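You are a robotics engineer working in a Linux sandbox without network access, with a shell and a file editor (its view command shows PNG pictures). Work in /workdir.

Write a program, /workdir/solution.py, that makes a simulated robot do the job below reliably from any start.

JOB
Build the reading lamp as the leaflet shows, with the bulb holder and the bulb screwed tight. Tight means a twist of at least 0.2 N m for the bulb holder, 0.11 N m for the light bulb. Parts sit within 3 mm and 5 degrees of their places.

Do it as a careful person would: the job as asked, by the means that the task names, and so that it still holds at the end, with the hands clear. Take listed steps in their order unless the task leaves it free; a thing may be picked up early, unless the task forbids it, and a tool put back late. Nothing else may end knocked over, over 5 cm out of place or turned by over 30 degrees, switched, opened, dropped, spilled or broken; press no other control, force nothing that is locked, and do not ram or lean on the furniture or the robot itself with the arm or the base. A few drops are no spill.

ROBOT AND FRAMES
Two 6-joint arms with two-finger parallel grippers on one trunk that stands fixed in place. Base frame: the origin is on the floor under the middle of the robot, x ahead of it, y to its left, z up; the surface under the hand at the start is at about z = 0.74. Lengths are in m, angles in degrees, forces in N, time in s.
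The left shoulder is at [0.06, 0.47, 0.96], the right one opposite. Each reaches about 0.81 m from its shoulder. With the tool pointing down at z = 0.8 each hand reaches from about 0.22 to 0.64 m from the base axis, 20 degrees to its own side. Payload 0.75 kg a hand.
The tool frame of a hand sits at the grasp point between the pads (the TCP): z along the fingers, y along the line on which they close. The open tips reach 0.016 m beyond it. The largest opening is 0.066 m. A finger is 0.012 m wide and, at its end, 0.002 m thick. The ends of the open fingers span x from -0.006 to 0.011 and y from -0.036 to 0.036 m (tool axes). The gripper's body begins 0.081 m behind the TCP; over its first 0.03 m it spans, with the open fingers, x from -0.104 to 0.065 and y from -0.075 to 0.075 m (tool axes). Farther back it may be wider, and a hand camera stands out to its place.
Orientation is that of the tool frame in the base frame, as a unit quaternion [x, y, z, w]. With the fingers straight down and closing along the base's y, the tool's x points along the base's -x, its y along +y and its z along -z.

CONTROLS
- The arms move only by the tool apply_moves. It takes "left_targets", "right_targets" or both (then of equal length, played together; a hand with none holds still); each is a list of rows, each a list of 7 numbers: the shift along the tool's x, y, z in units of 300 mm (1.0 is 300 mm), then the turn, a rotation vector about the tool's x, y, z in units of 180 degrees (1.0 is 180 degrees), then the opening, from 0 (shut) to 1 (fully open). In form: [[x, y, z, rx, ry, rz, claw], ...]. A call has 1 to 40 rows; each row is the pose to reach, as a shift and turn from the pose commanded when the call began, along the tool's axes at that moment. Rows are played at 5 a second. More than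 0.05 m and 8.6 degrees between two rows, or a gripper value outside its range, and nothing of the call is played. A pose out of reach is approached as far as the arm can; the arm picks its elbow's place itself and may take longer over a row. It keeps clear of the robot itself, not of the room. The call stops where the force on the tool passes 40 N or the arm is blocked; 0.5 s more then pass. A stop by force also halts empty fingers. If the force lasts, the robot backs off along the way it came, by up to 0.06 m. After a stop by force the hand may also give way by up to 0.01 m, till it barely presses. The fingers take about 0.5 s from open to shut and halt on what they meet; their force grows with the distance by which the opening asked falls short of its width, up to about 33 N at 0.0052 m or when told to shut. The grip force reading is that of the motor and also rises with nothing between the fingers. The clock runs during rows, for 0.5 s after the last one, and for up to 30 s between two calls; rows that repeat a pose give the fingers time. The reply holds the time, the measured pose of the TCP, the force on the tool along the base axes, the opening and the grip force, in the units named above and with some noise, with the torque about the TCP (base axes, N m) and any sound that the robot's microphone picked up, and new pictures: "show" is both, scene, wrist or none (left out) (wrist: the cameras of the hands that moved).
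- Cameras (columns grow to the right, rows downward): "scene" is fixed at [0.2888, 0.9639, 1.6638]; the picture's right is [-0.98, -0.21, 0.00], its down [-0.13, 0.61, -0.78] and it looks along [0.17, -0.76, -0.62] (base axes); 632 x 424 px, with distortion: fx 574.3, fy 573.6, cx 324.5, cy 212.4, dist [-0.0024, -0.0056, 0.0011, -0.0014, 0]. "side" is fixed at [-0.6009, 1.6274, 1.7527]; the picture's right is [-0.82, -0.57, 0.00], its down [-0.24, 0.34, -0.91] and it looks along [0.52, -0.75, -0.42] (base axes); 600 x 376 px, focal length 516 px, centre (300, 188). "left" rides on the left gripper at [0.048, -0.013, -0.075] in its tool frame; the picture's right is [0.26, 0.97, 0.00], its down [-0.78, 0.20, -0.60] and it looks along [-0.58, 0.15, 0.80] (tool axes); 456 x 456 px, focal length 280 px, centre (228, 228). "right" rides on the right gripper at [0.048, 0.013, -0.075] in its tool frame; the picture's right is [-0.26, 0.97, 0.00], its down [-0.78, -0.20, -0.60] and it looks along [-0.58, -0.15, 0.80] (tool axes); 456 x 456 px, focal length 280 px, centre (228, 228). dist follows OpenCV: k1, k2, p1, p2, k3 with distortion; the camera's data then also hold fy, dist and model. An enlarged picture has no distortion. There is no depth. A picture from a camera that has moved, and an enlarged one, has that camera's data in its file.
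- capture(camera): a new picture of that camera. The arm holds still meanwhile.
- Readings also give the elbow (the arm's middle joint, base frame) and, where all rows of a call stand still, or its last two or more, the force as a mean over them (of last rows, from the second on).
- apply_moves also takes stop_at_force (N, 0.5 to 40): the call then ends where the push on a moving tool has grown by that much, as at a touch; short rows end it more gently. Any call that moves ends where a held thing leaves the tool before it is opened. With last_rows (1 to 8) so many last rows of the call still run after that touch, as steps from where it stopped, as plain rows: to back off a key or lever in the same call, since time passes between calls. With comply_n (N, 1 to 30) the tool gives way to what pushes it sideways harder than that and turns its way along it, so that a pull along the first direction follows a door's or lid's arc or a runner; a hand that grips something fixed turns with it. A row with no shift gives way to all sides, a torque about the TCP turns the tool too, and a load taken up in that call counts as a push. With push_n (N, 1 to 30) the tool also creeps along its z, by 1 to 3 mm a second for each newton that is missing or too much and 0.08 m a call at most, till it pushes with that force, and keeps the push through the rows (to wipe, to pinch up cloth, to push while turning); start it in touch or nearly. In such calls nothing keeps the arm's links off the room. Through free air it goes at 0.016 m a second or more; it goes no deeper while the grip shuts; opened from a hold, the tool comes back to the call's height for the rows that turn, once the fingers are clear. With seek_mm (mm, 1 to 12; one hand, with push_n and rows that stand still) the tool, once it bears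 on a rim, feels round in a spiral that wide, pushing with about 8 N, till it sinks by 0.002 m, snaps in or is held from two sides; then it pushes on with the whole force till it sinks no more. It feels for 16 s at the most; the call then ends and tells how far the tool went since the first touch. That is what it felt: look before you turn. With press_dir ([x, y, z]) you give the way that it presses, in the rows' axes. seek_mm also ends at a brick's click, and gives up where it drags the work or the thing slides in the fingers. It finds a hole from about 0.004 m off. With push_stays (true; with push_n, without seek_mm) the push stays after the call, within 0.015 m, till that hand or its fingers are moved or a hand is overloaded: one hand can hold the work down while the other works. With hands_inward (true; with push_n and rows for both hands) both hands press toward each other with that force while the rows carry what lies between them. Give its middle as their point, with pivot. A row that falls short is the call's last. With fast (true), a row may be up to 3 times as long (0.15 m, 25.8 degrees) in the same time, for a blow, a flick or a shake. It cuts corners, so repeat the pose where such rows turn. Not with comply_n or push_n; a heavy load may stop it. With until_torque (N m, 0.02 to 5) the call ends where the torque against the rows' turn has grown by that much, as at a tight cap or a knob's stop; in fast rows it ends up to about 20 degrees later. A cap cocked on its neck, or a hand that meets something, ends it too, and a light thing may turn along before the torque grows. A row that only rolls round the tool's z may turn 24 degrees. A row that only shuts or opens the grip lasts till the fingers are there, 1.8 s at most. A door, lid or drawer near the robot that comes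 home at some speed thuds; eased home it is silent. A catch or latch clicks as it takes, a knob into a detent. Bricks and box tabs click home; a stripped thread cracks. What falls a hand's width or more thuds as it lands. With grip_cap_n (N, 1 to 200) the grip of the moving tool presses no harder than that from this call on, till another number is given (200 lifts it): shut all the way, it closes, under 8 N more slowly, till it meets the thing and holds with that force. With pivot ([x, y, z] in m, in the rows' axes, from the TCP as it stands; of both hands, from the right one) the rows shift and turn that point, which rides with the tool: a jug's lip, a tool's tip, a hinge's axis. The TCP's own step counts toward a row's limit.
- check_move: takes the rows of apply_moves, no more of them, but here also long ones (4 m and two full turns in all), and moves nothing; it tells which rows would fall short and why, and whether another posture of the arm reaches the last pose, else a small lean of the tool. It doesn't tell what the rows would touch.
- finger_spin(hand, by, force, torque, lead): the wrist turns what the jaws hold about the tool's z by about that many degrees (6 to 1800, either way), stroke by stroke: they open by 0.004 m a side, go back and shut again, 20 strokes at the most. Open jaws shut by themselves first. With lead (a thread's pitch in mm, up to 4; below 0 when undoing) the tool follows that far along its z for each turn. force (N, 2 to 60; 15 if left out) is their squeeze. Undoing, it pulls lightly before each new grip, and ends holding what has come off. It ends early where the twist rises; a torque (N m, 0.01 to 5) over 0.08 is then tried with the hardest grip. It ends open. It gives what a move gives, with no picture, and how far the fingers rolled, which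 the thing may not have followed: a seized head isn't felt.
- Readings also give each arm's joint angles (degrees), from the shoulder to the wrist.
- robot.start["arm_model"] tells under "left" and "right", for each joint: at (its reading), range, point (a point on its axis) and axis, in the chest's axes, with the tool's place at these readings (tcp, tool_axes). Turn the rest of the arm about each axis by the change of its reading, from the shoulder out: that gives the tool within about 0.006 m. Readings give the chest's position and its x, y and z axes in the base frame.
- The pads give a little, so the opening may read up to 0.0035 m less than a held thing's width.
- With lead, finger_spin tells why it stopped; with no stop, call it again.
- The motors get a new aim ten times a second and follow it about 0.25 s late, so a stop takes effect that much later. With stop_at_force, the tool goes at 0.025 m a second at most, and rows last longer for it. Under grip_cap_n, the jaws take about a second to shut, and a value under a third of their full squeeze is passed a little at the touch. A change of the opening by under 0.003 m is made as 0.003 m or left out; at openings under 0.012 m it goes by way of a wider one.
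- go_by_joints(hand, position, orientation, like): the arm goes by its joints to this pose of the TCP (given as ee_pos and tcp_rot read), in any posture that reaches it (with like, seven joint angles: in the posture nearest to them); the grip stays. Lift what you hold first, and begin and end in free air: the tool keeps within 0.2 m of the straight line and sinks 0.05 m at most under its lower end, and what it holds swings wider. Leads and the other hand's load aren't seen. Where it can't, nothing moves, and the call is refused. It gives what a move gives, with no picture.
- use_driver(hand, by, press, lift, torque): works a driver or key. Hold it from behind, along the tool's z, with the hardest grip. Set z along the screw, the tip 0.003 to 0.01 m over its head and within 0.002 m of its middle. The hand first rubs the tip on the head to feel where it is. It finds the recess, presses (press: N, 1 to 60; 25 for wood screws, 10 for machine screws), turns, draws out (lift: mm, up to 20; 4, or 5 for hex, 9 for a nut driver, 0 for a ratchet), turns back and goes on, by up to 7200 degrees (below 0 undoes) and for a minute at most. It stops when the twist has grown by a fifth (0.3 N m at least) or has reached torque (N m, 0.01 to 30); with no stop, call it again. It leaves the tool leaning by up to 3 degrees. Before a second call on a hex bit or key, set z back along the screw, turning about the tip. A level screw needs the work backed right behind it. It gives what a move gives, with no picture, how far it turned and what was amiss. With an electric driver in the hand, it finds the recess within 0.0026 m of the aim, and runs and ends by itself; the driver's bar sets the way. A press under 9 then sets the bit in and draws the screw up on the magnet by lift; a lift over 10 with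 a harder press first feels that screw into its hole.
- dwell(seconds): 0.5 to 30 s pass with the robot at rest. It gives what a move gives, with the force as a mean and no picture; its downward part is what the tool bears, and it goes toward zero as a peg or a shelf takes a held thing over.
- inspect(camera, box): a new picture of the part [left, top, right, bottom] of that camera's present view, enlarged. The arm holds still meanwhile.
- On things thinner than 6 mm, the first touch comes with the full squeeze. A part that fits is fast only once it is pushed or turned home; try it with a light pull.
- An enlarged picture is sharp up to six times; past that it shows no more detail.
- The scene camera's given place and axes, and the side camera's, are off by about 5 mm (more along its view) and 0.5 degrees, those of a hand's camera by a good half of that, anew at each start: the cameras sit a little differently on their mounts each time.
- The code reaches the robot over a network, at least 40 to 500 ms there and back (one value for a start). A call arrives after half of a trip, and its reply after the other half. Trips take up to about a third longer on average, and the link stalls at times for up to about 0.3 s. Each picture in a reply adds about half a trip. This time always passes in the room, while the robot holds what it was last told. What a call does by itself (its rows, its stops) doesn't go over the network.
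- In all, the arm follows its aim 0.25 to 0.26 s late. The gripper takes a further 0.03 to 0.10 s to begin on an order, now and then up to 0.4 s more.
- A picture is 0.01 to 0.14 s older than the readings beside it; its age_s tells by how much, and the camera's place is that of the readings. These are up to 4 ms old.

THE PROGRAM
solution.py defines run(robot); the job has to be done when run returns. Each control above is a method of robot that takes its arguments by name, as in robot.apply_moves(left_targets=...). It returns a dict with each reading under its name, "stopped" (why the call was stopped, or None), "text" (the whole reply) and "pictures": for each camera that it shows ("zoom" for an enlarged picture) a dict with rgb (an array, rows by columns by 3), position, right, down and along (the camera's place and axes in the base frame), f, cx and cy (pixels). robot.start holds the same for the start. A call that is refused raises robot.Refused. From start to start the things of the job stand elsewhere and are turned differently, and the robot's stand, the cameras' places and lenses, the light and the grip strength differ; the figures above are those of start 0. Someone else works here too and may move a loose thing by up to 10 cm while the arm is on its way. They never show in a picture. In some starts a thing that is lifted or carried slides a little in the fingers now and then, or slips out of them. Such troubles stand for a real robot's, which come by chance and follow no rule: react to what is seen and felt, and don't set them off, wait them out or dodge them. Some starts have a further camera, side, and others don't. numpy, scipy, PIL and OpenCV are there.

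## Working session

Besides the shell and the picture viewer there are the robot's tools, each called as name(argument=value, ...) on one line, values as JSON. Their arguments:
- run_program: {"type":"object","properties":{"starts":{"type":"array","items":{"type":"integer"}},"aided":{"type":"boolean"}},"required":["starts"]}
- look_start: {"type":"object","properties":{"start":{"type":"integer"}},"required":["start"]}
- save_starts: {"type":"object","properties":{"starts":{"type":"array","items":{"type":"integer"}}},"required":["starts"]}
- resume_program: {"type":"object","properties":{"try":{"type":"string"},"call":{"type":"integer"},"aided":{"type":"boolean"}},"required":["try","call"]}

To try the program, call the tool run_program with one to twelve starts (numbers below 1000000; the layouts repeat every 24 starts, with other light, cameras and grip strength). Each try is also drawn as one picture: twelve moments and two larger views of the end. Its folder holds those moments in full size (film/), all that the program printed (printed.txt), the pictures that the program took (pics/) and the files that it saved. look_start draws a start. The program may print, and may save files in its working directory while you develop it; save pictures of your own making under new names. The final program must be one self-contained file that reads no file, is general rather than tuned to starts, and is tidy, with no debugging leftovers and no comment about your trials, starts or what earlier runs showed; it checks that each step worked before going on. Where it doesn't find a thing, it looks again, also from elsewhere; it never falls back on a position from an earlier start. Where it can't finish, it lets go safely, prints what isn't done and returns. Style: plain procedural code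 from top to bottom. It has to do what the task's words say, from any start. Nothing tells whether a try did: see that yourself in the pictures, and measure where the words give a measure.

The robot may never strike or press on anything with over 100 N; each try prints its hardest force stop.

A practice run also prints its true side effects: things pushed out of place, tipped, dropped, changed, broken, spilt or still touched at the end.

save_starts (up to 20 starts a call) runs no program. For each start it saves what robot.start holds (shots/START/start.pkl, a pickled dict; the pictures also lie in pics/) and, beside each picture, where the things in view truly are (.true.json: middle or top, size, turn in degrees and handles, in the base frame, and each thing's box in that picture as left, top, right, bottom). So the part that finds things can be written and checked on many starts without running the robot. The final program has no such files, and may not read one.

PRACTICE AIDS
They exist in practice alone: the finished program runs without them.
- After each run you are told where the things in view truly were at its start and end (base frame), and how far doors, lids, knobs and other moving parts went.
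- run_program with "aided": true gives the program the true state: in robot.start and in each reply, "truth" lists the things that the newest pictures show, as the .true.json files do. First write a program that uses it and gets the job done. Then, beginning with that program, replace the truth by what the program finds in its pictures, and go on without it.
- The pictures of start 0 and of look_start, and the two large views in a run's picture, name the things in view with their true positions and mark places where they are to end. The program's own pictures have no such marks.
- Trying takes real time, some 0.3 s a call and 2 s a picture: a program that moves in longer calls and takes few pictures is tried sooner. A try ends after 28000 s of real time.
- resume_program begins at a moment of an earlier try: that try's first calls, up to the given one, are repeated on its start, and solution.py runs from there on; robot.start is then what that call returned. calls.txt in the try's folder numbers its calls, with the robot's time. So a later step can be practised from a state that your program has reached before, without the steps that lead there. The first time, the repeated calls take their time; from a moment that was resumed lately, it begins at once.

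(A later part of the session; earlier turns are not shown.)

```bash
cd /workdir; cat src/30_vision.py src/35_search.py
```

```text
# ---------------------------------------------------------------- outlines in pictures

def make_view(hand, picture, reading):
    """A hand camera's picture together with the joint angles and the opening at which it was taken."""
    arm = state[hand]
    R = camera_axes(picture) @ arm["camera_axes"].T
    guess = np.radians(reading[hand + "_joint angles"])[arm["real"]]
    view = {"hand": hand, "q": solve_joints(hand, picture["position"] - R @ arm["camera_at"], R, guess),
            "opening": reading[hand + "_gripper_width"], "f": picture["f"],
            "centre": np.array([picture["cx"], picture["cy"]]) - 0.5,
            "image": cv2.GaussianBlur(np.asarray(picture["rgb"], np.float32), (0, 0), 0.8)}
    return placed_view(view)


def placed_view(view):
    view["eye"], view["axes"] = true_camera(view["hand"], view["q"])
    view["tool"] = true_tool(view["hand"], view["q"])
    view["fingers"] = [ConvexHull(finger_corners(side, view["opening"], 1.2 * MM)).equations for side in (1, -1)]
    return view


def project(view, points):
    local = (points - view["eye"]) @ view["axes"]
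    return view["centre"] + view["f"] * local[..., :2] / np.maximum(local[..., 2:], 1e-3)


def sample(image, pixels):
    flat = pixels.reshape(-1, pixels.shape[-2], 2).astype(np.float32)
    values = cv2.remap(image, flat[..., 0], flat[..., 1], cv2.INTER_LINEAR, borderMode=cv2.BORDER_REPLICATE)
    return values.reshape(pixels.shape[:-1] + image.shape[2:])


def in_frame(view, pixels, margin=3):
    rows, columns = view["image"].shape[:2]
    return (pixels > margin).all(-1) & (pixels < [columns - 1 - margin, rows - 1 - margin]).all(-1)


def thing(kind, p, R=None):
    """A part with the middle of its underside at p."""
    return {"kind": kind, "p": np.array(p, float), "R": np.eye(3) if R is None else R}


def without(parts, part):
    return [other for other in parts if other is not part]


def section(kind):
    return np.array(SECTION[kind], float) * MM


def radius(kind):
    return section(kind)[:, 0].max()


def height(kind):
    return section(kind)[:, 1].max()


def round_outline(kind, eye, spacing):
    """Points and tangents (in the part's axes) of the silhouette and the sharp rims seen from the eye."""
    corners = section(kind)
    sides = np.roll(corners, -1, 0) - corners
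    normals = np.c_[sides[:, 1], -sides[:, 0]] / np.linalg.norm(sides, axis=1)[:, None]
    away, bearing = math.hypot(eye[0], eye[1]) + 1e-9, math.atan2(eye[1], eye[0])
    points, tangents = [], []
    for i, (r, z) in enumerate(corners):
        before, after = normals[i - 1], normals[i]
        if r > 0:
            angle = np.linspace(0, 2 * np.pi, max(16, int(2 * np.pi * r / spacing)), endpoint=False)
            faces = [n[0] * (away * np.cos(angle) - r) + n[1] * (eye[2] - z) > 0 for n in (before, after)]
            convex = before[0] * after[1] - before[1] * after[0] > 0
            seen = ((faces[0] != faces[1]) & convex) | (faces[0] & faces[1] & (before @ after < 0.75))
            c, s = np.cos(angle[seen] + bearing), np.sin(angle[seen] + bearing)
            points.append(np.c_[r * c, r * s, np.full(len(c), z)])
            tangents.append(np.c_[-s, c, 0 * c])
        grazing = (r * after[0] - after[1] * (eye[2] - z)) / (after[0] * away) if after[0] > 0.05 else 2
        if abs(grazing) < 1:
            count = int(np.linalg.norm(sides[i]) / spacing + 0.7)
            line = corners[i] + (np.arange(count)[:, None] + 0.5) / max(count, 1) * sides[i]
            for angle in (bearing + math.acos(grazing), bearing - math.acos(grazing)):
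                c, s = math.cos(angle), math.sin(angle)
                points.append(np.c_[line[:, 0] * c, line[:, 0] * s, line[:, 1]])
                tangents.append(np.tile(unit([sides[i][0] * c, sides[i][0] * s, sides[i][1]]), (count, 1)))
    return np.vstack(points), np.vstack(tangents)


def slab_outline(eye, spacing):
    half, top = radius("slab"), height("slab")
    run = np.arange(-half + spacing, half - spacing / 2, spacing)[:, None]
    points, tangents = [], []
    for out in np.array([[1, 0, 0], [0, 1, 0], [-1, 0, 0], [0, -1, 0]], float):
        along = np.cross(UP, out)
        for z in (top, 0) if eye @ out > half else (top,):
            points.append(out * half + UP * z + run * along)
            tangents.append(np.tile(along, (len(run), 1)))
    return np.vstack(points), np.vstack(tangents)


def hidden_by_part(part, points, eye):
    """Which of the points the part hides from the eye."""
    kind = part["kind"]
    if kind not in state["solids"]:
        solid = np.zeros((900, 460), np.uint8)
        cv2.fillPoly(solid, [np.round(section(kind) / MM * 5 * 16).astype(np.int32) + [0, 16 * 5]], 1, shift=4)
        state["solids"][kind] = cv2.erode(solid, np.ones((3, 3), np.uint8)) > 0
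    start = (points - part["p"]) @ part["R"]
    ray = (eye - points) @ part["R"]
    ray /= np.linalg.norm(ray, axis=1)[:, None]
    wide = section(kind)[:, 0].max()
    flat = np.maximum((ray[:, :2] ** 2).sum(1), 1e-6)
    nearest = -(start[:, :2] * ray[:, :2]).sum(1) / flat
    half = wide / np.sqrt(flat)
    near, far = np.maximum(nearest - half, 0.8 * MM), np.clip(nearest + half, 0.8 * MM, 0.4)
    close = np.linalg.norm(start[:, :2] + nearest[:, None] * ray[:, :2], axis=1) < wide
    steps = near[close, None] + np.maximum(far - near, 0)[close, None] * np.linspace(0, 1, 60)
    local = start[close, None] + steps[..., None] * ray[close, None]
    row = np.clip(local[..., 2] / MM * 5 + 5.5, 0, 899).astype(int)
    column = np.clip(np.hypot(local[..., 0], local[..., 1]) / MM * 5 + 0.5, 0, 459).astype(int)
    close[close] = state["solids"][kind][row, column].any(1)
    return close


def finger_corners(side, opening, grow=0.0):
    corners = np.array(FINGER, float) * MM
    corners += grow * np.sign(corners - corners[:4].mean(0) + [0, 0, 1 * MM])
    return (corners + [0, opening / 2, 0]) * [1, side, 1]


def hidden_by_fingers(view, points):
    hidden = np.zeros(len(points), bool)
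    p, R = view["tool"]
    eye, local = (view["eye"] - p) @ R, (points - p) @ R
    for planes in view["fingers"]:
        a = planes[:, :3] @ eye + planes[:, 3]
        b = local @ planes[:, :3].T + planes[:, 3]
        cross = a / np.where(np.abs(a - b) < 1e-12, 1e-12, a - b)
        hidden |= np.where(b < a, cross, 0).max(1) < np.where(b > a, cross, 1).min(1)
    return hidden


def outline(parts, view, others=(), spacing=None):
    """The visible outline of the parts: points in the base frame, their pixels and the normals there."""
    points, tangents = [], []
    for part in parts:
        eye = (view["eye"] - part["p"]) @ part["R"]
        gap = spacing or max(0.6 * MM, radius(part["kind"]) / 25, 2 * np.linalg.norm(eye) / view["f"])
        local, along = slab_outline(eye, gap) if part["kind"] == "slab" else round_outline(part["kind"], eye, gap)
        points.append(part["p"] + local @ part["R"].T)
        tangents.append(along @ part["R"].T)
    points, tangents = np.vstack(points), np.vstack(tangents)
    for part in list(parts) + list(others):
        keep = ~hidden_by_part(part, points, view["eye"])
        points, tangents = points[keep], tangents[keep]
    pixels = project(view, points)
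    along = project(view, points + 1e-4 * tangents) - pixels
    normals = along[:, ::-1] * [1, -1] / (np.linalg.norm(along, axis=1)[:, None] + 1e-12)
    visible = in_frame(view, pixels) & ~hidden_by_fingers(view, points)
    return points, pixels, normals, visible


def find_edges(view, pixels, normals, reach):
    """For each outline point, how far along its normal the best edge lies, and how clear it is (0 to 1)."""
    step = max(0.5, reach / 16)
    offsets = np.arange(-round(reach / step) - 2, round(reach / step) + 3) * step
    line = pixels[:, None] + offsets[None, :, None] * normals[:, None]
    across = normals[:, None, ::-1] * [1, -1]
    colours = sum(sample(view["image"], line + k * across) for k in (-1.2, 0, 1.2)) / 3
    slope = (colours[:, 2:] - colours[:, :-2]) / (2 * step) / (colours.mean(1, keepdims=True) + 25)
    strength = np.linalg.norm(slope, axis=2)
    middle, offsets = strength[:, 1:-1], offsets[2:-2]
    peak = (middle >= strength[:, :-2]) & (middle > strength[:, 2:])
    clear = middle ** 2 / (middle ** 2 + 0.04 ** 2)
    best = (peak * clear * middle ** 0.25 * np.exp(-(offsets / reach) ** 2)).argmax(1)
    rows = np.arange(len(pixels))
    a, b, c = (strength[rows, best + k] for k in (0, 1, 2))
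    fine = np.clip((a - c) / np.minimum(2 * (a - 2 * b + c), -1e-9), -0.5, 0.5)
    return offsets[best] + fine * step, clear[rows, best] * peak[rows, best]


def moved(part, pivot, shift, rotvec):
    R = turned(rotvec)
    return thing(part["kind"], pivot + shift + R @ (part["p"] - pivot), R @ part["R"])


def middle_of(part):
    return part["p"] + part["R"][:, 2] * (section(part["kind"])[0, 1] + height(part["kind"])) / 2


def fit_outline(parts, views, spread, reaches, others=()):
    """Shift and turn the parts as one body till their outline lies on the edges in the views.

    spread: how far the body may be off (3 shifts, 3 turns); reaches: how far edges are sought (m), pass
    by pass. Gives the moved parts and the share of the outline that found an edge.
    """
    pivot, total, share = middle_of(parts[0]), np.zeros(6), 0.0
    for reach in reaches:
        J, miss, clear, scale = [], [], [], []
        for view in views:
            points, pixels, normals, visible = outline(parts, view, others)
            if visible.sum() < 8:
                continue
            points, pixels, normals = points[visible], pixels[visible], normals[visible]
            per_m = view["f"] / np.median((points - view["eye"]) @ view["axes"][:, 2])
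            span = max(reach * per_m, 1.5)
            offset, weight = find_edges(view, pixels, normals, span)
            pull = np.stack([((project(view, points + 1e-5 * e) - pixels) * normals).sum(1) for e in np.eye(3)], 1) / 1e-5
            J.append(np.c_[pull, np.cross(points - pivot, pull)])
            miss.append(offset)
            clear.append(weight)
            scale.append(np.full(len(offset), max(span / 4, 0.5)))
        if not J:
            return parts, 0.0
        J, miss, clear, scale = np.vstack(J), np.concatenate(miss), np.concatenate(clear), np.concatenate(scale)
        step = np.zeros(6)
        for soft in (4, 2, 1, 1, 1):
            w = clear / (1 + ((miss - J @ step) / (soft * scale)) ** 2) ** 2 / (2 * scale) ** 2
            step = np.linalg.solve((J.T * w) @ J + np.diag(1 / np.square(spread)), (J.T * w) @ miss - total / np.square(spread))
        share = float(np.mean(clear * (np.abs(miss - J @ step) < 1.6 * scale)))
        parts = [moved(part, pivot, step[:3], step[3:]) for part in parts]
        pivot, total = pivot + step[:3], total + step
    return parts, share


# ---------------------------------------------------------------- taking pictures and searching them

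def look(hand):
    reply = call("capture", camera=hand)
    return make_view(hand, reply["pictures"][hand], state["reading"])


def look_closely(hand, points):
    """An enlarged picture that takes in the points."""
    size, f = state[hand]["lens"]
    eye, axes = true_camera(hand, joints(hand))
    pixels = project({"eye": eye, "axes": axes, "f": f, "centre": np.full(2, size / 2)}, np.asarray(points))
    low, high = np.clip(pixels.min(0), 0, size), np.clip(pixels.max(0), 0, size)
    half = np.clip((high - low).max() / 2 + 4, size / 10, size / 2)
    middle = np.clip((low + high) / 2, half, size - half)
    reply = call("inspect", camera=hand, box=[int(round(x)) for x in np.r_[middle - half, middle + half]])
    return make_view(hand, reply["pictures"]["zoom"], state["reading"])


def around(part, margin):
    """Points on a cylinder that encloses the part with a margin."""
    r, angle = radius(part["kind"]) + margin, np.linspace(0, 2 * np.pi, 12, endpoint=False)
    local = [[r * math.cos(a), r * math.sin(a), z] for a in angle for z in (-margin / 2, height(part["kind"]) + margin / 2)]
    return part["p"] + np.array(local) @ part["R"].T


def edge_field(view, shrink):
    """Strength and doubled direction of the edges, and the colours, in the picture shrunk by a factor."""
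    cache = view.setdefault("fields", {})
    if shrink not in cache:
        image = cv2.GaussianBlur(view["image"], (0, 0), 0.5 * shrink)
        level = cv2.GaussianBlur(image, (0, 0), 2 * shrink) + 25
        gx, gy = (cv2.Sobel(image, cv2.CV_32F, *way) * (shrink / 8) / level for way in ((1, 0), (0, 1)))
        power = (gx * gx + gy * gy).sum(2) + 0.05 ** 2
        field = np.dstack([(gx * gx - gy * gy).sum(2) / power, 2 * (gx * gy).sum(2) / power])
        cache[shrink] = cv2.GaussianBlur(field, (0, 0), 0.6 * shrink)
    return cache[shrink]


def hues(image):
    r, g, b = np.moveaxis(np.log(image + 3), -1, 0)
    return np.stack([r - g, g - b, g], -1)


def measure_tint(views):
    """The colour of the table in these pictures: the median of their brighter pixels."""
    pixels = hues(np.concatenate([view["image"][::8, ::8].reshape(-1, 3) for view in views]))
    return np.median(pixels[pixels[:, 2] > np.percentile(pixels[:, 2], 60)], 0)


def colour_field(view, kind):
    """How well each pixel's colour suits the part's material (0 to 1)."""
    cache = view.setdefault("fields", {})
    material = MATERIAL[kind]
    if material not in cache:
        values = hues(view["image"]) - state[view["hand"]]["tint"]
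        boxes = np.array(COLOUR[material], np.float32)
        beyond = [np.maximum(np.maximum(box[:, 0] - values, values - box[:, 1]), 0) for box in boxes]
        cache[material] = np.max([1 / (1 + ((gap / np.float32([0.04, 0.07, 0.12])) ** 2).sum(2)) for gap in beyond], 0)
    return cache[material]


def match(view, part, shifts, others=()):
    """How well the part, moved by each of the shifts, matches the picture's edges and colours, and how much of it shows."""
    kind = part["kind"]
    depth = (middle_of(part) - view["eye"]) @ view["axes"][:, 2]
    if depth < 0.04 or not in_frame(view, project(view, middle_of(part)), -30):
        return np.zeros(len(shifts)), 0.0
    spacing = max(radius(kind) / 7, 2 * MM)
    points, pixels, normals, visible = outline([part], view, others, spacing)
    shown = visible.sum() / len(outline([part], view, (), spacing)[0] if others else points)
    if shown < 0.4:
        return np.zeros(len(shifts)), 0.0
    rim = ConvexHull(pixels).vertices
    low, high = points[rim].min(0), points[rim].max(0)
    middle = (low + high) / 2 if kind != "rod" else points[rim] * UP + part["p"] * (1 - UP)
    inside = np.vstack([(middle + (points[rim] - middle) * share)[visible[rim]] for share in (0.45, 0.8)])
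    outside = (middle + (points[rim] - middle) * 1.3)[visible[rim]]
    if len(outside) < 3:
        return np.zeros(len(shifts)), 0.0
    field = edge_field(view, max(1, round(min(radius(kind), 30 * MM) * view["f"] / depth / 13)))
    doubled = np.c_[normals[:, 0] ** 2 - normals[:, 1] ** 2, 2 * normals[:, 0] * normals[:, 1]][visible]
    pixels = project(view, points[visible] + shifts[:, None])
    score = np.maximum(((sample(field, pixels) * doubled).sum(2) * in_frame(view, pixels)).mean(1), 0)
    score *= 0.15 + 0.85 * sample(colour_field(view, kind), project(view, inside + shifts[:, None])).mean(1)
    if MATERIAL[kind] in ("brass", "cherry", "green"):
        score *= 1 - 0.8 * sample(colour_field(view, kind), project(view, outside + shifts[:, None])).mean(1)
    return score, shown


def best_match(views, body, half, others=()):
    """The best place for a body of parts within a square of this half width, and its mean score in the views."""
    pitch = min(max(radius(body[0]["kind"]) / 12, 1.8 * MM), 3 * MM)
    line = np.linspace(-half, half, 2 * math.ceil(half / pitch) + 1)
    shifts = np.stack(np.meshgrid(line, line, [0.0]), -1).reshape(-1, 3)
    matches = [match(view, part, shifts, without([*body, *others], part)) for view in views for part in body]
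    scores = sum(score * shown for score, shown in matches) / max(sum(shown for _, shown in matches), 0.3 + 0.4 * len(matches))
    return float(scores.max()), [thing(part["kind"], part["p"] + shifts[scores.argmax()], part["R"]) for part in body]


def tiles_around(centre, within):
    """Middles and half width of squares that cover the work area within a distance of the centre."""
    tile = 0.05
    count = math.ceil(within / tile - 0.5)
    steps = [np.array([dx, dy, 0]) * tile for dx in range(-count, count + 1) for dy in range(-count, count + 1)]
    places = [centre + step for step in steps if np.linalg.norm(step) < within + tile * 0.71]
    return [p for p in places if (WORK_AREA[0] < p[:2]).all() and (p[:2] < WORK_AREA[1]).all()], min(tile / 2, within)


def search(views, kind, centre, within, others=(), count=1):
    """The best places for an upright part within a distance of the centre: a list of (score, part)."""
    places, half = tiles_around(centre, within)
    best = []
    for score, (part,) in sorted((best_match(views, [thing(kind, p)], half, others) for p in places), key=lambda entry: -entry[0]):
        if len(best) < count and score > 0 and not any(overlap(part, other) for _, other in best):
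            best.append((score, part))
    return best


def search_foot(view, centre, within):
    """The score, place and turn of the best match for the foot with the lowest of the parts on it."""
    places, half = tiles_around(centre, within)
    matches = (best_match([view], [thing(kind, p + UP * seat, turned(UP * yaw)) for kind, seat in state["built"][:5]], half)
               for p in places for yaw in np.radians(np.arange(0, 90, 7.5)))
    score, body = max(matches, key=lambda entry: entry[0])
    return score, body[0]


def overlap(part, other):
    return np.linalg.norm((part["p"] - other["p"])[:2]) < 0.75 * (radius(part["kind"]) + radius(other["kind"]))


def resting(kind):
    """The height of a part's underside as it is laid out."""
    return TABLE if kind in ("rod", "slab") else TRAY + 4 * MM if kind == "bulb" else TRAY


def identify(views, kinds, centre, within, known=()):
    """Find the parts of these kinds, the clearest first, and no two in one place."""
    candidates = [entry for kind in sorted(set(kinds)) for entry in search(views, kind, np.r_[centre[:2], resting(kind)], within, count=4)]
    parts = []
    for score, part in sorted(candidates, key=lambda entry: -entry[0]):
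        wanted = [other["kind"] for other in parts].count(part["kind"]) < kinds.count(part["kind"])
        if score > 0.3 and wanted and not any(overlap(part, other) for other in [*parts, *known]):
            parts.append(part)
    return parts
```

```bash
cd /workdir; cat src/40_calib.py src/45_travel.py src/50_survey.py
```

```text
# ---------------------------------------------------------------- calibration

def measure_mount(hand, views):
    """The camera's mounting error as told by the open fingers' edges, and its information matrix."""
    arm = state[hand]
    grey = np.median([view["image"].mean(2, keepdims=True) for view in views], 0)
    view = {"f": views[0]["f"], "centre": views[0]["centre"], "image": 60 * np.log(grey + 8)}
    points, ahead = [], []
    for side in (1, -1):
        corners = finger_corners(side, views[0]["opening"])
        for a, b, first, last in FINGER_EDGES:
            for line, lead in ((points, 0), (ahead, 0.01)):
                line.extend(corners[a] + (corners[b] - corners[a]) * (np.linspace(first, last, 16)[:, None] + lead))

    def pixels_at(mount, line):
        placed = {**view, "eye": arm["camera_at"] + mount[:3], "axes": turned(mount[3:]) @ arm["camera_axes"]}
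        return project(placed, np.array(line))

    mount, spread = np.zeros(6), np.array([3 * MM, 3 * MM, 4 * MM, 0.005, 0.005, 0.005])
    for reach in (24, 16, 10, 6, 3, 2, 2):
        pixels = pixels_at(mount, points)
        normals = (pixels_at(mount, ahead) - pixels)[:, ::-1] * [1, -1]
        normals /= np.linalg.norm(normals, axis=1)[:, None]
        miss, clear = find_edges(view, pixels, normals, reach)
        J = np.stack([((pixels_at(mount + 1e-6 * e, points) - pixels) * normals).sum(1) / 1e-6 for e in np.eye(6)], 1)
        w = (clear > 0.02) / (1 + (2 * miss / reach) ** 2) / max(reach / 2, 2) ** 2
        information = (J.T * w) @ J + np.diag(spread ** -2)
        mount += np.linalg.solve(information, (J.T * w) @ miss - mount / spread ** 2)
    return mount, information


def adjust():
    """Find the joint offsets, the cameras' mounts and the parts' places that best explain all sightings."""
    sightings, noise = state["sightings"], 0.0015
    views = {id(view): view for view, _, _ in sightings}
    parts = list({id(part): part for _, part, _ in sightings}.values())
    index = {id(part): i for i, part in enumerate(parts)}
    middles = np.array([middle_of(part) for part in parts])

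    def misses(x):
        errors = dict(zip(HANDS, x[:2 * ERRORS].reshape(2, -1)))
        cameras = {key: true_camera(view["hand"], view["q"], errors[view["hand"]]) for key, view in views.items()}
        places = middles + x[2 * ERRORS:].reshape(-1, 3)
        local = np.array([(places[index[id(part)]] - cameras[id(view)][0]) @ cameras[id(view)][1] for view, part, _ in sightings])
        return (local[:, :2] / local[:, 2:] - [ray for _, _, ray in sightings]) / noise

    x = np.r_[state["left"]["errors"], state["right"]["errors"], np.zeros(middles.size)]
    expected = np.concatenate([np.r_[np.zeros(6), state[hand]["mount"][0], np.zeros(3)] for hand in HANDS] + [np.zeros(middles.size)])
    offsets, gripper = np.diag(np.radians([2, 0.7, 0.7, 3, 2, 3]) ** -2), np.eye(3) / (1.2 * MM) ** 2
    prior = block_diag(*[block_diag(offsets, state[hand]["mount"][1], gripper) for hand in HANDS],
                       *[np.diag(np.array([0.1, 0.1, 0.5 * MM]) ** -2)] * len(parts))
    for soft in (30, 10, 4, 2, 1.5, 1.5):
        now = misses(x)
        J = np.stack([(misses(x + 1e-6 * e) - now).ravel() / 1e-6 for e in np.eye(len(x))], 1)
        w = np.repeat(1 / (1 + (now ** 2).sum(1) / soft ** 2), 2)
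        x = x - np.linalg.solve((J.T * w) @ J + prior, (J.T * w) @ now.ravel() + prior @ (x - expected))
    for hand, errors in zip(HANDS, x[:2 * ERRORS].reshape(2, -1)):
        state[hand]["errors"] = errors
    for part, shift in zip(parts, x[2 * ERRORS:].reshape(-1, 3)):
        part["p"][:2] += shift[:2]
    for view in views.values():
        placed_view(view)
    return np.linalg.norm(misses(x), axis=1) * noise


def sight(view, parts, others, reaches):
    """The direction in which the view shows the middle of the first of these parts, which are about there, or None."""
    points, _, _, visible = outline(parts, view, others)
    if len(points) < 20 or visible.mean() < 0.75:
        return None
    fitted, share = fit_outline(parts, [view], [0.01, 0.01, 0.01, 1e-5, 1e-5, 0.03], reaches, others)
    local = (middle_of(fitted[0]) - view["eye"]) @ view["axes"]
    return local[:2] / local[2] if share > 0.3 else None


def calibrate(hand, views, parts):
    """Calibrate an arm from views of the parts, and correct the parts' places."""
    arm, earlier = state[hand], [entry for entry in state["sightings"] if entry[0]["hand"] != hand]
    arm["mount"] = measure_mount(hand, views)
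    arm["errors"][6:12] = arm["mount"][0]
    rough = [(view, part, sight(view, [found], [], (4 * MM, 2 * MM))) for view in map(placed_view, views) for part in parts
             for score, found in search([view], part["kind"], part["p"], 0.06) if score > 0.25]
    state["sightings"] = earlier + [entry for entry in rough if entry[2] is not None]
    adjust()
    for reaches in ((4 * MM, 2 * MM, MM), (2 * MM, MM)):
        fine = [(view, part, sight(view, [part], without(parts, part), reaches)) for view in map(placed_view, views) for part in parts]
        state["sightings"] = earlier + [entry for entry in fine if entry[2] is not None]
        misses = adjust()[len(earlier):]
    if len(misses) < 12 or np.median(misses) > 0.004:
        raise Trouble(f"the {hand} arm's pictures do not agree with each other")
    note(hand, np.percentile(misses * 280, [50, 90]), np.degrees(arm["errors"][:6]).round(2), arm["errors"][6:], len(parts))


# ---------------------------------------------------------------- keeping clear

def lamp():
    """The parts of the lamp as it stands now."""
    foot = state["foot"]
    return [thing(kind, foot["p"] + foot["R"][:, 2] * seat, foot["R"]) for kind, seat in state["built"]] if foot else []


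def on_axis(level):
    return state["foot"]["p"] + state["foot"]["R"][:, 2] * level


def level_of(part):
    """The height of a part's underside along the lamp."""
    return (part["p"] - state["foot"]["p"]) @ state["foot"]["R"][:, 2]


def clearance(p, R, width, parts, held=None):
    """The least distance between the gripper at this pose, with what it holds, and the parts or the table."""
    fingers = [a + (b - a) * share for side in (1, -1) for corners in [finger_corners(side, width)]
               for a, b in zip(corners[:4], corners[4:]) for share in np.linspace(0, 1.35, 12)]
    body = [(x, y, -0.081) for x in np.linspace(-0.104, 0.065, 18) for y in np.linspace(-0.075, 0.075, 16)]
    camera = [(x, y, -0.07) for x in (0.03, 0.05, 0.07) for y in (-0.03, -0.01, 0.01, 0.03)]
    points = p + np.vstack([fingers, body, camera, around(held, 0) if held else np.zeros((0, 3))]) @ R.T
    least = points[:, 2].min() - TABLE
    for part in parts:
        local = (points - part["p"]) @ part["R"]
        aside = np.hypot(local[:, 0], local[:, 1]) - radius(part["kind"]) * (1.42 if part["kind"] == "slab" else 1)
        above = np.maximum(local[:, 2] - height(part["kind"]), -local[:, 2])
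        least = min(least, (np.hypot(np.maximum(aside, 0), np.maximum(above, 0)) + np.minimum(np.maximum(aside, above), 0)).min())
    return least


def way_is_clear(hand, stops):
    """Whether the hand passes everything no closer than it begins or ends, when it goes through these postures."""
    parts = state["loose"] + lamp()
    room = [clearance(*true_tool(hand, a + (b - a) * share), opening(hand), parts, state[hand]["held"])
            for a, b in zip(stops, stops[1:]) for share in np.linspace(0, 1, 25)]
    return min(room) > min(0.03, 0.7 * room[0], 0.7 * room[-1])


def high_above(hand, q):
    """A posture well above everything, on the same bearing as q."""
    p, R = true_tool(hand, q)
    shoulder = state[hand]["point"][1] * (1 - UP)
    for reach in (1, 0.9, 0.8, 0.7, 0.6):
        high = posture(hand, shoulder + (p * (1 - UP) - shoulder) * reach + UP * max(p[2], 1.12), R)
        if high is not None:
            return high
    return q


def jump(hand, p, R):
    """Go to a pose in free air, by way of higher postures where something is in the way."""
    start, end = joints(hand), posture(hand, np.asarray(p, float), R)
    if end is None:
        raise Trouble(f"the {hand} hand cannot reach {np.round(p, 3)}")
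    over = [high_above(hand, start), high_above(hand, end)]
    for stops in ([end], [over[0], end], [over[1], end], [*over, end]):
        if way_is_clear(hand, [start, *stops]):
            for q in stops:
                swing_to(hand, q)
            return
    raise Trouble(f"the {hand} hand has no clear way to {np.round(p, 3)}")


def rise(hand, level):
    """Lift the tool to this height, drawing it toward the shoulder where it would be out of reach."""
    at, R = tool(hand)
    for pull in np.arange(0, 0.2, 0.02):
        high = at * (1 - UP) + UP * level - heading(bearing(hand, at)) * pull
        if level > at[2] and posture(hand, high, R) is not None:
            return glide(hand, high, step=0.02)


def side_of(hand):
    return 1 if hand == "left" else -1


def park(hand):
    p = np.array([0.3, 0.38 * side_of(hand), 1.08])
    jump(hand, p, attitude(bearing(hand, p), 10))


# ---------------------------------------------------------------- finding things

# Where a hand looks from: swing and tilt of the tool, its roll (degrees) and the camera's distance.
VANTAGES = [(0, 0, 0, 0.36), (0, 0, 75, 0.28), (50, 30, 100, 0.27), (0, 35, 160, 0.27), (0, 25, 0, 0.3),
            (-50, 30, -100, 0.27), (0, 0, -75, 0.28), (0, 0, 0, 0.26)]
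LAMP_VANTAGES = [(0, 35, 120, 0.33), (0, 25, 0, 0.33), (-25, 35, -100, 0.33), (25, 45, 60, 0.36)]


def aim(hand, target, vantage):
    """Point the hand's camera at the target from a vantage; False where the arm cannot."""
    arm, (swing, tilt, roll, distance) = state[hand], vantage
    R = attitude(bearing(hand, target) + swing, tilt, roll)
    p = target - R @ (distance * arm["camera_axes"] @ unit([0, -0.32, 1]) + arm["camera_at"])
    if posture(hand, p, R) is None or p[2] < 0.91 or clearance(p, R, FULL_OPEN, state["loose"] + lamp()) < 0.03:
        return False
    jump(hand, p, R)
    return True


def loose_parts(hand):
    return [part for part in state["loose"] if part["kind"] in KINDS[hand]]


def middle_of_side(hand):
    """Where the hand's parts lie, or the middle of its half of the work area if none is known."""
    places = [part["p"] for part in loose_parts(hand)] or [[0.53, 0.3 * side_of(hand), TABLE]]
    return np.r_[np.mean(places, 0)[:2], TABLE + 0.03]


def survey(hand):
    """Find the parts on the hand's side, and calibrate the arm on them."""
    views = []
    for vantage in VANTAGES:
        if aim(hand, middle_of_side(hand), vantage):
            views.append(look(hand))
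            state[hand]["tint"] = measure_tint(views)
            missing = list((Counter(KINDS[hand]) - Counter(part["kind"] for part in state["loose"])).elements())
            state["loose"] += identify(views[-1:], missing, middle_of_side(hand), 0.3, state["loose"])
    calibrate(hand, views, loose_parts(hand))


def find(hand, part):
    """Look over the loose parts again, from one place after another, till this part has been seen."""
    for vantage in VANTAGES:
        for centre in (np.r_[part["p"][:2], TABLE + 0.03], middle_of_side(hand)):
            if not aim(hand, centre, vantage):
                continue
            view, seen, missing = look(hand), [], []
            for each in loose_parts(hand):
                score, _ = best_match([view], [each], 4 * MM, without(state["loose"], each))
                hidden = each is not part and score == 0
                (seen if score > 0.3 or hidden else missing).append(each)
            for found in identify([view], [each["kind"] for each in missing], centre, 0.27, seen + lamp()[:1]):
                each = min((each for each in missing if each["kind"] == found["kind"]), key=lambda each: np.linalg.norm(each["p"] - found["p"]))
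                note("found", each["kind"], each["p"], found["p"])
                each.update(found)
                seen, missing = seen + [each], without(missing, each)
            if any(each is part for each in seen):
                return
    raise Trouble(f"the {part['kind']} cannot be found")


def refit_lamp(views, others=(), reaches=(5, 3, 2, 1, 0.6)):
    """Correct the lamp's place by the views, if they show it; gives the share of its outline that they show."""
    before, top = state["foot"], state["built"][-1][1]
    state["foot"] = thing("rod", on_axis(top) - UP * top, turned(UP * turn_of(before["R"])[2]))
    parts, share = fit_outline(lamp()[::-1], views, [8 * MM, 8 * MM, 3 * MM, 0.006, 0.006, 0.05], np.array(reaches) * MM, others)
    state["foot"] = parts[-1] if share > 0.3 else before
    return share


def find_lamp(hand, centre, within, others=()):
    """Find the lamp, as far as it is built, and measure it from two sides; gives the views."""
    views = []
    for vantage in LAMP_VANTAGES:
        if not aim(hand, np.r_[centre[:2], TABLE + 0.07 + state["built"][-1][1] / 3], vantage):
            continue
        view = look(hand)
        if not views:
            score, foot = search_foot(view, np.r_[centre[:2], TABLE], within)
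            note("lamp search", score, foot["p"])
            if score < 0.35:
                within = 0.15
                continue
            state["foot"], centre = foot, foot["p"]
        views.append(view)
        covers = [thing(kind, on_axis(seat)) for kind, seat in others]
        if refit_lamp(views[-1:], covers, (12, 8, 5, 3, 2)) < 0.45 or refit_lamp(views, covers) < 0.45:
            views, within = [], 0.15
        if len(views) == 2:
            return views
    if not views:
        raise Trouble("the foot cannot be found")
    return views


def seen_on_lamp(views, kind, seat):
    """The part as the views show it on the lamp, at its seat or higher up; None if they do not."""
    if refit_lamp(views, [thing(kind, on_axis(seat))]) < 0.4:
        return None
    part = thing(kind, on_axis(seat), state["foot"]["R"])
    lifts = np.arange(0, max(height("rod") - seat, 0.024), 1.5 * MM)[:, None] * part["R"][:, 2]
    part["p"] += lifts[sum(match(view, part, lifts, lamp())[0] for view in views).argmax()]
    aside, lean = (2 * MM, 0.04) if kind in ("sleeve", "shade") else (0.4 * MM, 0.01)
    (part,), share = fit_outline([part], views, [aside, aside, 2 * MM, lean, lean, 1e-5], np.array([4, 2.5, 1.5, 1, 0.6]) * MM, lamp())
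    note("on lamp", kind, share, part["p"] - on_axis(seat), np.degrees(part["R"][:2, 2] - state["foot"]["R"][:2, 2]))
    return part if share > 0.42 else None


def in_place(part, seat):
    if part is None:
        return False
    off = (part["p"] - on_axis(seat)) @ state["foot"]["R"]
    return math.hypot(off[0], off[1]) < 2.5 * MM and abs(off[2]) < 3.5 * MM and part["R"][:, 2] @ state["foot"]["R"][:, 2] > 0.998
```

```bash
cd /workdir; cat src/60_handling.py src/70_build.py
```

```text
# ---------------------------------------------------------------- picking up

# The grip on each part: its height on the part, the tool's x and z there (mm), and the tool's tilts, best first.
GRIP = {"collar": (8, 3.5, 12, (35, 28, 40, 20)), "ball": (18, 3, 9, (30, 38, 22)), "ring": (8, 3.5, 12, (25, 32, 15, 38)),
        "drum": (13, 3, 10, (30, 38, 22)), "cone": (8.5, 3.5, 12, (25, 32, 15, 38)), "dish": (9, 3.5, 12, (25, 32, 15, 38)),
        "holder": (22, 0.7, 12, (0,)), "bulb": (41, 0.7, 9, (0,)), "sleeve": (62, 3, 12, (0,)), "shade": (46, 3, 11, (22, 28, 15, 34))}


def grip_width(kind):
    return 0.02 if kind == "shade" else 2 * radius(kind)


def grip_place(part, R):
    level, x, z, _ = GRIP[part["kind"]]
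    return part["p"] + part["R"][:, 2] * level * MM - R @ [x * MM, 0, z * MM]


def plan_grip(hand, part):
    """The tool's attitude and opening with which the part can best be reached past its neighbours."""
    tilts, others, best = GRIP[part["kind"]][3], without(state["loose"], part) + lamp(), (0, None, None)
    for spare in (0.022, 0.012):
        width = min(grip_width(part["kind"]) + spare, FULL_OPEN)
        for tilt in tilts:
            for swing in (0, 20, -20, 40, -40, 60, -60) + ((90, -90, 120, -120) if tilt == 0 else ()):
                R = attitude(bearing(hand, part["p"]) + swing, tilt)
                way = [grip_place(part, R) - R[:, 2] * back for back in (0, 0.03, 0.06, 0.09)]
                room = min(clearance(p, R, width, others) for p in way)
                if room > best[0] and all(posture(hand, p, R) is not None for p in way[::3]):
                    best = room, R, width
                    if room > 6 * MM:
                        return R, width
    if best[1] is None:
        raise Trouble(f"the {part['kind']} cannot be reached")
    return best[1:]


def refit_loose(part, views):
    """Correct a loose part's place by close views."""
    others = without(state["loose"], part)
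    score, (found,) = best_match(views[-1:], [part], 12 * MM, others)
    (found,), share = fit_outline([found], views, [4 * MM, 4 * MM, 4 * MM, 1e-5, 1e-5, 1e-5], np.array([4, 2.5, 1.5, 1, 0.6]) * MM, others)
    note("refit", part["kind"], score, share, found["p"], found["p"] - part["p"])
    if score < 0.15 or share < 0.3:
        raise Trouble(f"the {part['kind']} is no longer where it was seen")
    part["p"] = found["p"]


def held_part(hand):
    """The part in the hand, where it is now."""
    p, R = tool(hand)
    held = state[hand]["held"]
    return thing(held["kind"], p + R @ held["p"], R @ held["R"])


def hold(hand, part):
    p, R = tool(hand)
    state[hand]["held"] = thing(part["kind"], R.T @ (part["p"] - p), R.T @ part["R"])


def holding(hand):
    return abs(opening(hand) + 1.5 * MM - grip_width(state[hand]["held"]["kind"])) < 4.5 * MM


def check_hold(hand):
    if not holding(hand):
        raise Trouble(f"the {state[hand]['held']['kind']} is not in the fingers")


def refit_held(hand, view):
    """Measure how the part lies in the fingers; where it is not clearly as before, see whether it has slid or swung."""
    check_hold(hand)
    before, (p, R) = held_part(hand), tool(hand)
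    guesses = [moved(before, p, R @ [x * MM, 0, z * MM], R[:, 1] * swing) for x in (0, -5, 5) for z in (0, -5, 5) for swing in (0, -0.3, 0.3)]
    found, share = before, 0.0
    for guess in guesses:
        (fitted,), fit = fit_outline([guess], [view], [3 * MM] * 3 + [0.06] * 3, np.array([5, 3, 2, 1.2, 0.8, 0.5, 0.4]) * MM)
        if fit > share + 0.05:
            found, share = fitted, fit
        if share > 0.6:
            break
    note("held", found["kind"], share, found["p"] - before["p"], "tilt", np.degrees(found["R"][:2, 2]), opening(hand))
    if share < 0.3:
        raise Trouble(f"the {found['kind']} is not seen in the fingers")
    hold(hand, found)


def pick(hand, part):
    """Take a loose part up, measuring its place on the way down and again in the fingers."""
    R, width = plan_grip(hand, part)
    stands_out = height(part["kind"]) - GRIP[part["kind"]][0] * MM
    jump(hand, grip_place(part, R) - R[:, 2] * 0.09 + UP * 0.03, R)
    views = [look_closely(hand, around(part, 0.02))]
    refit_loose(part, views)
    glide(hand, grip_place(part, R) - R[:, 2] * max(0.035, stands_out + 0.02), R)
    views.append(look_closely(hand, around(part, 0.012)))
    refit_loose(part, views)
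    set_opening(hand, width)
    settle(hand, grip_place(part, R) - R[:, 2] * (stands_out + 0.01), R, 1.2 * MM, 3 * MM)
    settle(hand, grip_place(part, R), R, 0.7 * MM, MM)
    set_opening(hand, 0)
    hold(hand, part)
    state[hand]["taken_at"] = tool(hand)
    state["loose"] = without(state["loose"], part)
    check_hold(hand)
    glide(hand, tool(hand)[0] + UP * 0.03)
    refit_held(hand, look_closely(hand, around(held_part(hand), 0.008)))


def let_go(hand):
    """Open the fingers and draw them back."""
    state[hand]["held"] = None
    set_opening(hand, FULL_OPEN)
    p, R = tool(hand)
    glide(hand, p - R[:, 2] * 0.03)


def put_down(hand):
    """Set the held part back where it was taken."""
    p, R = state[hand]["taken_at"]
    jump(hand, p + UP * 0.11, R)
    settle(hand, p + UP * 0.025, R, MM, 3 * MM)
    glide(hand, p, R, step=0.005)
    state["loose"].append(thing(state[hand]["held"]["kind"], held_part(hand)["p"]))
    let_go(hand)
    rise(hand, 0.93)


# ---------------------------------------------------------------- the foot

WORK_PLACE = np.array([0.3, -0.08, TABLE])


def rod_grip(p):
    """The right hand's pose that holds the rod of a foot standing at p."""
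    R = attitude(bearing("right", p), 65)
    return np.r_[p[:2], TABLE + 0.068] + R[:, 2] * 0.006, R


def slide_foot():
    """Take the rod low down and draw the foot over the table toward the work place."""
    p, R = rod_grip(state["foot"]["p"])
    jump("right", p - R[:, 2] * 0.1 + UP * 0.12, R)
    glide("right", p - R[:, 2] * 0.08, R)
    if refit_lamp([look("right")]) < 0.4:
        raise Trouble("the foot is no longer where it was seen")
    start = state["foot"]["p"]
    settle("right", *rod_grip(start), 1.5 * MM, 3 * MM)
    set_opening("right", 0)
    if not 4 * MM < opening("right") < 12 * MM:
        raise Trouble("the fingers missed the rod")
    p, R = rod_grip(WORK_PLACE + unit(WORK_PLACE - start) * 8 * MM)
    glide("right", p, R, step=0.009)
    glide("right", tool("right")[0] * (1 - UP) + p * UP)


def fetch_foot():
    """Bring the foot, which is too heavy to lift, to where both hands reach it from above; gives views of it there."""
    centre, within = np.array([0.52, -0.05, TABLE]), 0.15
    for _ in range(7):
        views = find_lamp("right", centre, within)
        if np.linalg.norm(state["foot"]["p"] - WORK_PLACE) < 0.025:
            return views
        try:
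            slide_foot()
            within = 0.025
        except Trouble as trouble:
            print(f"Again, as {trouble}.")
            within = 0.15
        centre, R = tool("right")
        set_opening("right", FULL_OPEN)
        glide("right", centre - R[:, 2] * 0.07)
        glide("right", tool("right")[0] + UP * 0.13)
        state["foot"] = thing("rod", np.r_[centre[:2], TABLE])
    raise Trouble("the foot could not be brought within reach")


def link_arms(views):
    """Bring both arms into one frame by their views of the foot."""
    foot = thing("rod", np.r_[state["foot"]["p"][:2], TABLE])
    for hand_views, parts in views:
        state["sightings"] += [(view, foot, ray) for view in hand_views for ray in [sight(view, parts, [], (2 * MM, MM))] if ray is not None]
    adjust()
    state["foot"]["p"] = foot["p"]


# ---------------------------------------------------------------- setting parts on the lamp

# Sideways offsets to try, one after another, where a part does not go in.
NUDGES = np.array([(0, 0, 0), (0, 0, 0), (1, 0, 0), (-1, 0, 0), (0, 1, 0), (0, -1, 0)]) * 1.3 * MM


def tool_for(hand, p):
    """The tool's pose that holds the part upright with its underside at p, the fingers leaning away from the shoulder."""
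    held, axis = state[hand]["held"], state["foot"]["R"][:, 2]
    up = held["R"][:, 2]
    across = unit(np.array([0, 1, 0]) - up * up[1])
    wanted = unit(np.cross(axis, heading(bearing(hand, state["foot"]["p"]))))
    R = np.c_[axis, wanted, np.cross(axis, wanted)] @ np.c_[up, across, np.cross(up, across)].T
    return p - R @ held["p"], R


def carry(hand, level, back, aside):
    """Carry the held part to a height beside the lamp's axis, and see from there that the lamp is in its place."""
    azimuth = bearing(hand, state["foot"]["p"])
    p, R = tool_for(hand, on_axis(level) - heading(azimuth) * back + heading(azimuth + 90 * side_of(hand)) * aside)
    rise(hand, tool(hand)[0][2] + 0.87 - held_part(hand)["p"][2])
    jump(hand, p, R)
    view = look(hand)
    refit_held(hand, view)
    share = refit_lamp([view], [held_part(hand)], (8, 5, 3, 2, 1, 0.6))
    note("lamp", share, on_axis(level))
    if share < 0.42:
        raise Trouble("the lamp is no longer where it was seen")
    return view


def sight_over(hand, level, views=()):
    """Measure the held part and the lamp under it in one close picture."""
    top = thing("dish", on_axis(level - 0.03))
    view = look_closely(hand, np.vstack([around(held_part(hand), 0.005), around(top, 0), on_axis(level)]))
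    refit_held(hand, view)
    share = refit_lamp([*views, view], [held_part(hand)], (3, 2, 1, 0.6))
    note("lamp", share, on_axis(level), np.degrees(state["foot"]["R"][:2, 2]))


def insert(hand, entry, depth):
    """Bring the held part over the level at which it meets the lamp, and lower it by the depth that it should go in."""
    for nudge in NUDGES:
        glide(hand, *tool_for(hand, on_axis(entry + 0.012)))
        sight_over(hand, entry)
        settle(hand, *tool_for(hand, on_axis(entry + 0.004) + nudge))
        glide(hand, *tool_for(hand, on_axis(entry - depth - 0.002) + nudge), step=0.004)
        note("in", entry - level_of(held_part(hand)), depth)
        check_hold(hand)
        if level_of(held_part(hand)) < entry - depth / 2:
            return
    raise Trouble(f"the {state[hand]['held']['kind']} does not go on")


def withdraw(hand):
    """Let go of the part on the lamp and lift the hand clear of it."""
    top = max(part["p"][2] + height(part["kind"]) for part in [*lamp(), held_part(hand)])
    let_go(hand)
    p, R = tool(hand)
    glide(hand, p * (1 - UP) + UP * max(top + 0.045, p[2]) - R[:, 2] * (1 - UP) * 0.04, step=0.02)


def thread_on(hand, seat):
    """Slip the held part over the rod, and lower it as far as the gripper can follow."""
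    kind, tip = state[hand]["held"]["kind"], height("rod")
    view = carry(hand, tip + 0.05, 0.05, 0)
    glide(hand, *tool_for(hand, on_axis(tip + 0.035)))
    sight_over(hand, tip, [view])
    insert(hand, tip, 0.013)
    level = seat + 0.001
    while clearance(*tool_for(hand, on_axis(level)), grip_width(kind), lamp()[:1]) < 0.006 and level < tip - 0.02:
        level += 0.002
    glide(hand, *tool_for(hand, on_axis(level)), step=0.006)
    note("down", level - seat, level_of(held_part(hand)) - level)
    withdraw(hand)


def set_sleeve(hand, seat):
    """Lower the sleeve over the bulb into the dish."""
    top = level_of(lamp()[-1]) + height("bulb")
    carry(hand, top + 0.02, 0.02, 0.07)
    glide(hand, *tool_for(hand, on_axis(top + 0.015)))
    sight_over(hand, top)
    settle(hand, *tool_for(hand, on_axis(top + 0.008)), 1.5 * MM, 3 * MM)
    insert(hand, seat + 0.01, 0.01)
    withdraw(hand)


def set_shade(hand, seat):
    """Lower the shade till it rests on the sleeve."""
    top = level_of(lamp()[-1]) + height("sleeve")
    carry(hand, top + 0.03, 0.02, 0.13)
    glide(hand, *tool_for(hand, on_axis(top + 0.02)))
    refit_held(hand, look(hand))
    settle(hand, *tool_for(hand, on_axis(seat + 0.016)))
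    glide(hand, *tool_for(hand, on_axis(seat - 0.002)), step=0.004)
    note("shade", level_of(held_part(hand)) - seat)
    withdraw(hand)


# ---------------------------------------------------------------- screwing

# For each screwed part: the level at which it meets the lamp, how far it slips in before the thread
# takes, the thread's pitch (mm), the twist that counts as tight and the twist to aim for (N m).
THREAD = {"holder": (167, 7, 1.25, 0.2, 0.26), "bulb": (189, 5.5, 2.5, 0.11, 0.16)}
STROKE = 115
PUSH = 12


def take_mounted(hand, part):
    """Measure a part that stands on its thread, and take it by its middle."""
    view, axis = look_closely(hand, around(part, 0.014)), state["foot"]["R"][:, 2]
    _, (found,) = best_match([view], [part], 8 * MM)
    (found,), share = fit_outline([found], [view], [3 * MM, 3 * MM, MM, 0.02, 0.02, 0.02], np.array([4, 3, 2, 1.2, 0.8, 0.5]) * MM)
    note("regrip", share, found["p"], found["p"] - part["p"], np.degrees(found["R"][:2, 2]))
    if share < 0.45:
        raise Trouble(f"the {part['kind']} is not seen on its thread")
    found = thing(part["kind"], middle_of(found) - axis * height(part["kind"]) / 2, state["foot"]["R"])
    state["foot"]["p"] = state["foot"]["p"] + (found["p"] - on_axis(level_of(found)))
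    R = turned(np.cross(axis, tool(hand)[1][:, 2])) @ tool(hand)[1]
    settle(hand, grip_place(found, R), R, tries=4)
    set_opening(hand, 0)
    hold(hand, found)
    check_hold(hand)


def regrip(hand):
    """Let go of the part being screwed, turn the hand back, and take the part again."""
    part = held_part(hand)
    play(hand, [holding_at(hand, joints(hand))] * 2)
    state[hand]["held"] = None
    set_opening(hand, grip_width(part["kind"]) + 0.02)
    for share in (0.5, 1):
        turn_about(hand, joints(hand), middle_of(part), -state["foot"]["R"][:, 2], (-STROKE - math.degrees(joints(hand)[5])) * share)
    take_mounted(hand, thing(part["kind"], on_axis(level_of(part)), state["foot"]["R"]))


def stroke(hand):
    """Turn the part on till the wrist is at its end, the part is tight or the fingers slip; records the twist that it bore."""
    kind, moments = state[hand]["held"]["kind"], state[hand]["moments"]
    _, _, pitch, _, aim_for = THREAD[kind]
    q, pivot, axis = joints(hand), middle_of(held_part(hand)), -state["foot"]["R"][:, 2]
    twists, slid = [0.0, 0.0], 0.0
    while math.degrees(q[5]) < STROKE and state["twist"][kind] < aim_for and abs(slid) < 2.5 * MM:
        loaded, before = len(twists) < 3 or max(twists[-2:]) > 0.075, held_part(hand)["p"]
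        q = turn_about(hand, q, pivot, axis, 5 if loaded else 15, pitch * MM, PUSH)
        moments.append(state["reading"][hand + "_moment"][2])
        twists.append(moments[-1] - np.median(moments[:30]))
        state["twist"][kind] = max(state["twist"][kind], np.median(twists[-3:]))
        slid = slid + (held_part(hand)["p"] - before) @ tool(hand)[1][:, 0] if loaded else 0.0
    note("stroke", np.round(twists[2:], 2), slid, tool(hand)[0] - true_tool(hand, q)[0])
    check_hold(hand)
    return np.median(twists[-3:])


def tighten(hand):
    """Turn the held part, stroke by stroke, till it is tight."""
    kind, hard_strokes = state[hand]["held"]["kind"], 0
    for _ in range(16):
        hard_strokes += stroke(hand) > 0.12
        if state["twist"][kind] >= THREAD[kind][4] or hard_strokes == 4:
            break
        regrip(hand)
    play(hand, [holding_at(hand, joints(hand))] * 2)
    note("screwed", kind, state["twist"][kind], np.median(state[hand]["moments"][:30]), level_of(held_part(hand)))
    withdraw(hand)


def screw_on(hand, seat):
    """Set the held part on its thread and screw it tight."""
    kind = state[hand]["held"]["kind"]
    entry, slip = np.array(THREAD[kind][:2]) * MM
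    view = carry(hand, entry + 0.04, 0.0, 0.04)
    glide(hand, *tool_for(hand, on_axis(entry + 0.03)))
    sight_over(hand, entry, [view])
    insert(hand, entry, slip)
    state["twist"][kind] = 0.0
    tighten(hand)


def screw_further(hand, part):
    """Come down on a part that stands on its thread, and screw it tight."""
    R = attitude(bearing(hand, part["p"]), 0)
    set_opening(hand, grip_width(part["kind"]) + 0.024)
    jump(hand, grip_place(part, R) + UP * 0.06, R)
    take_mounted(hand, part)
    tighten(hand)
```

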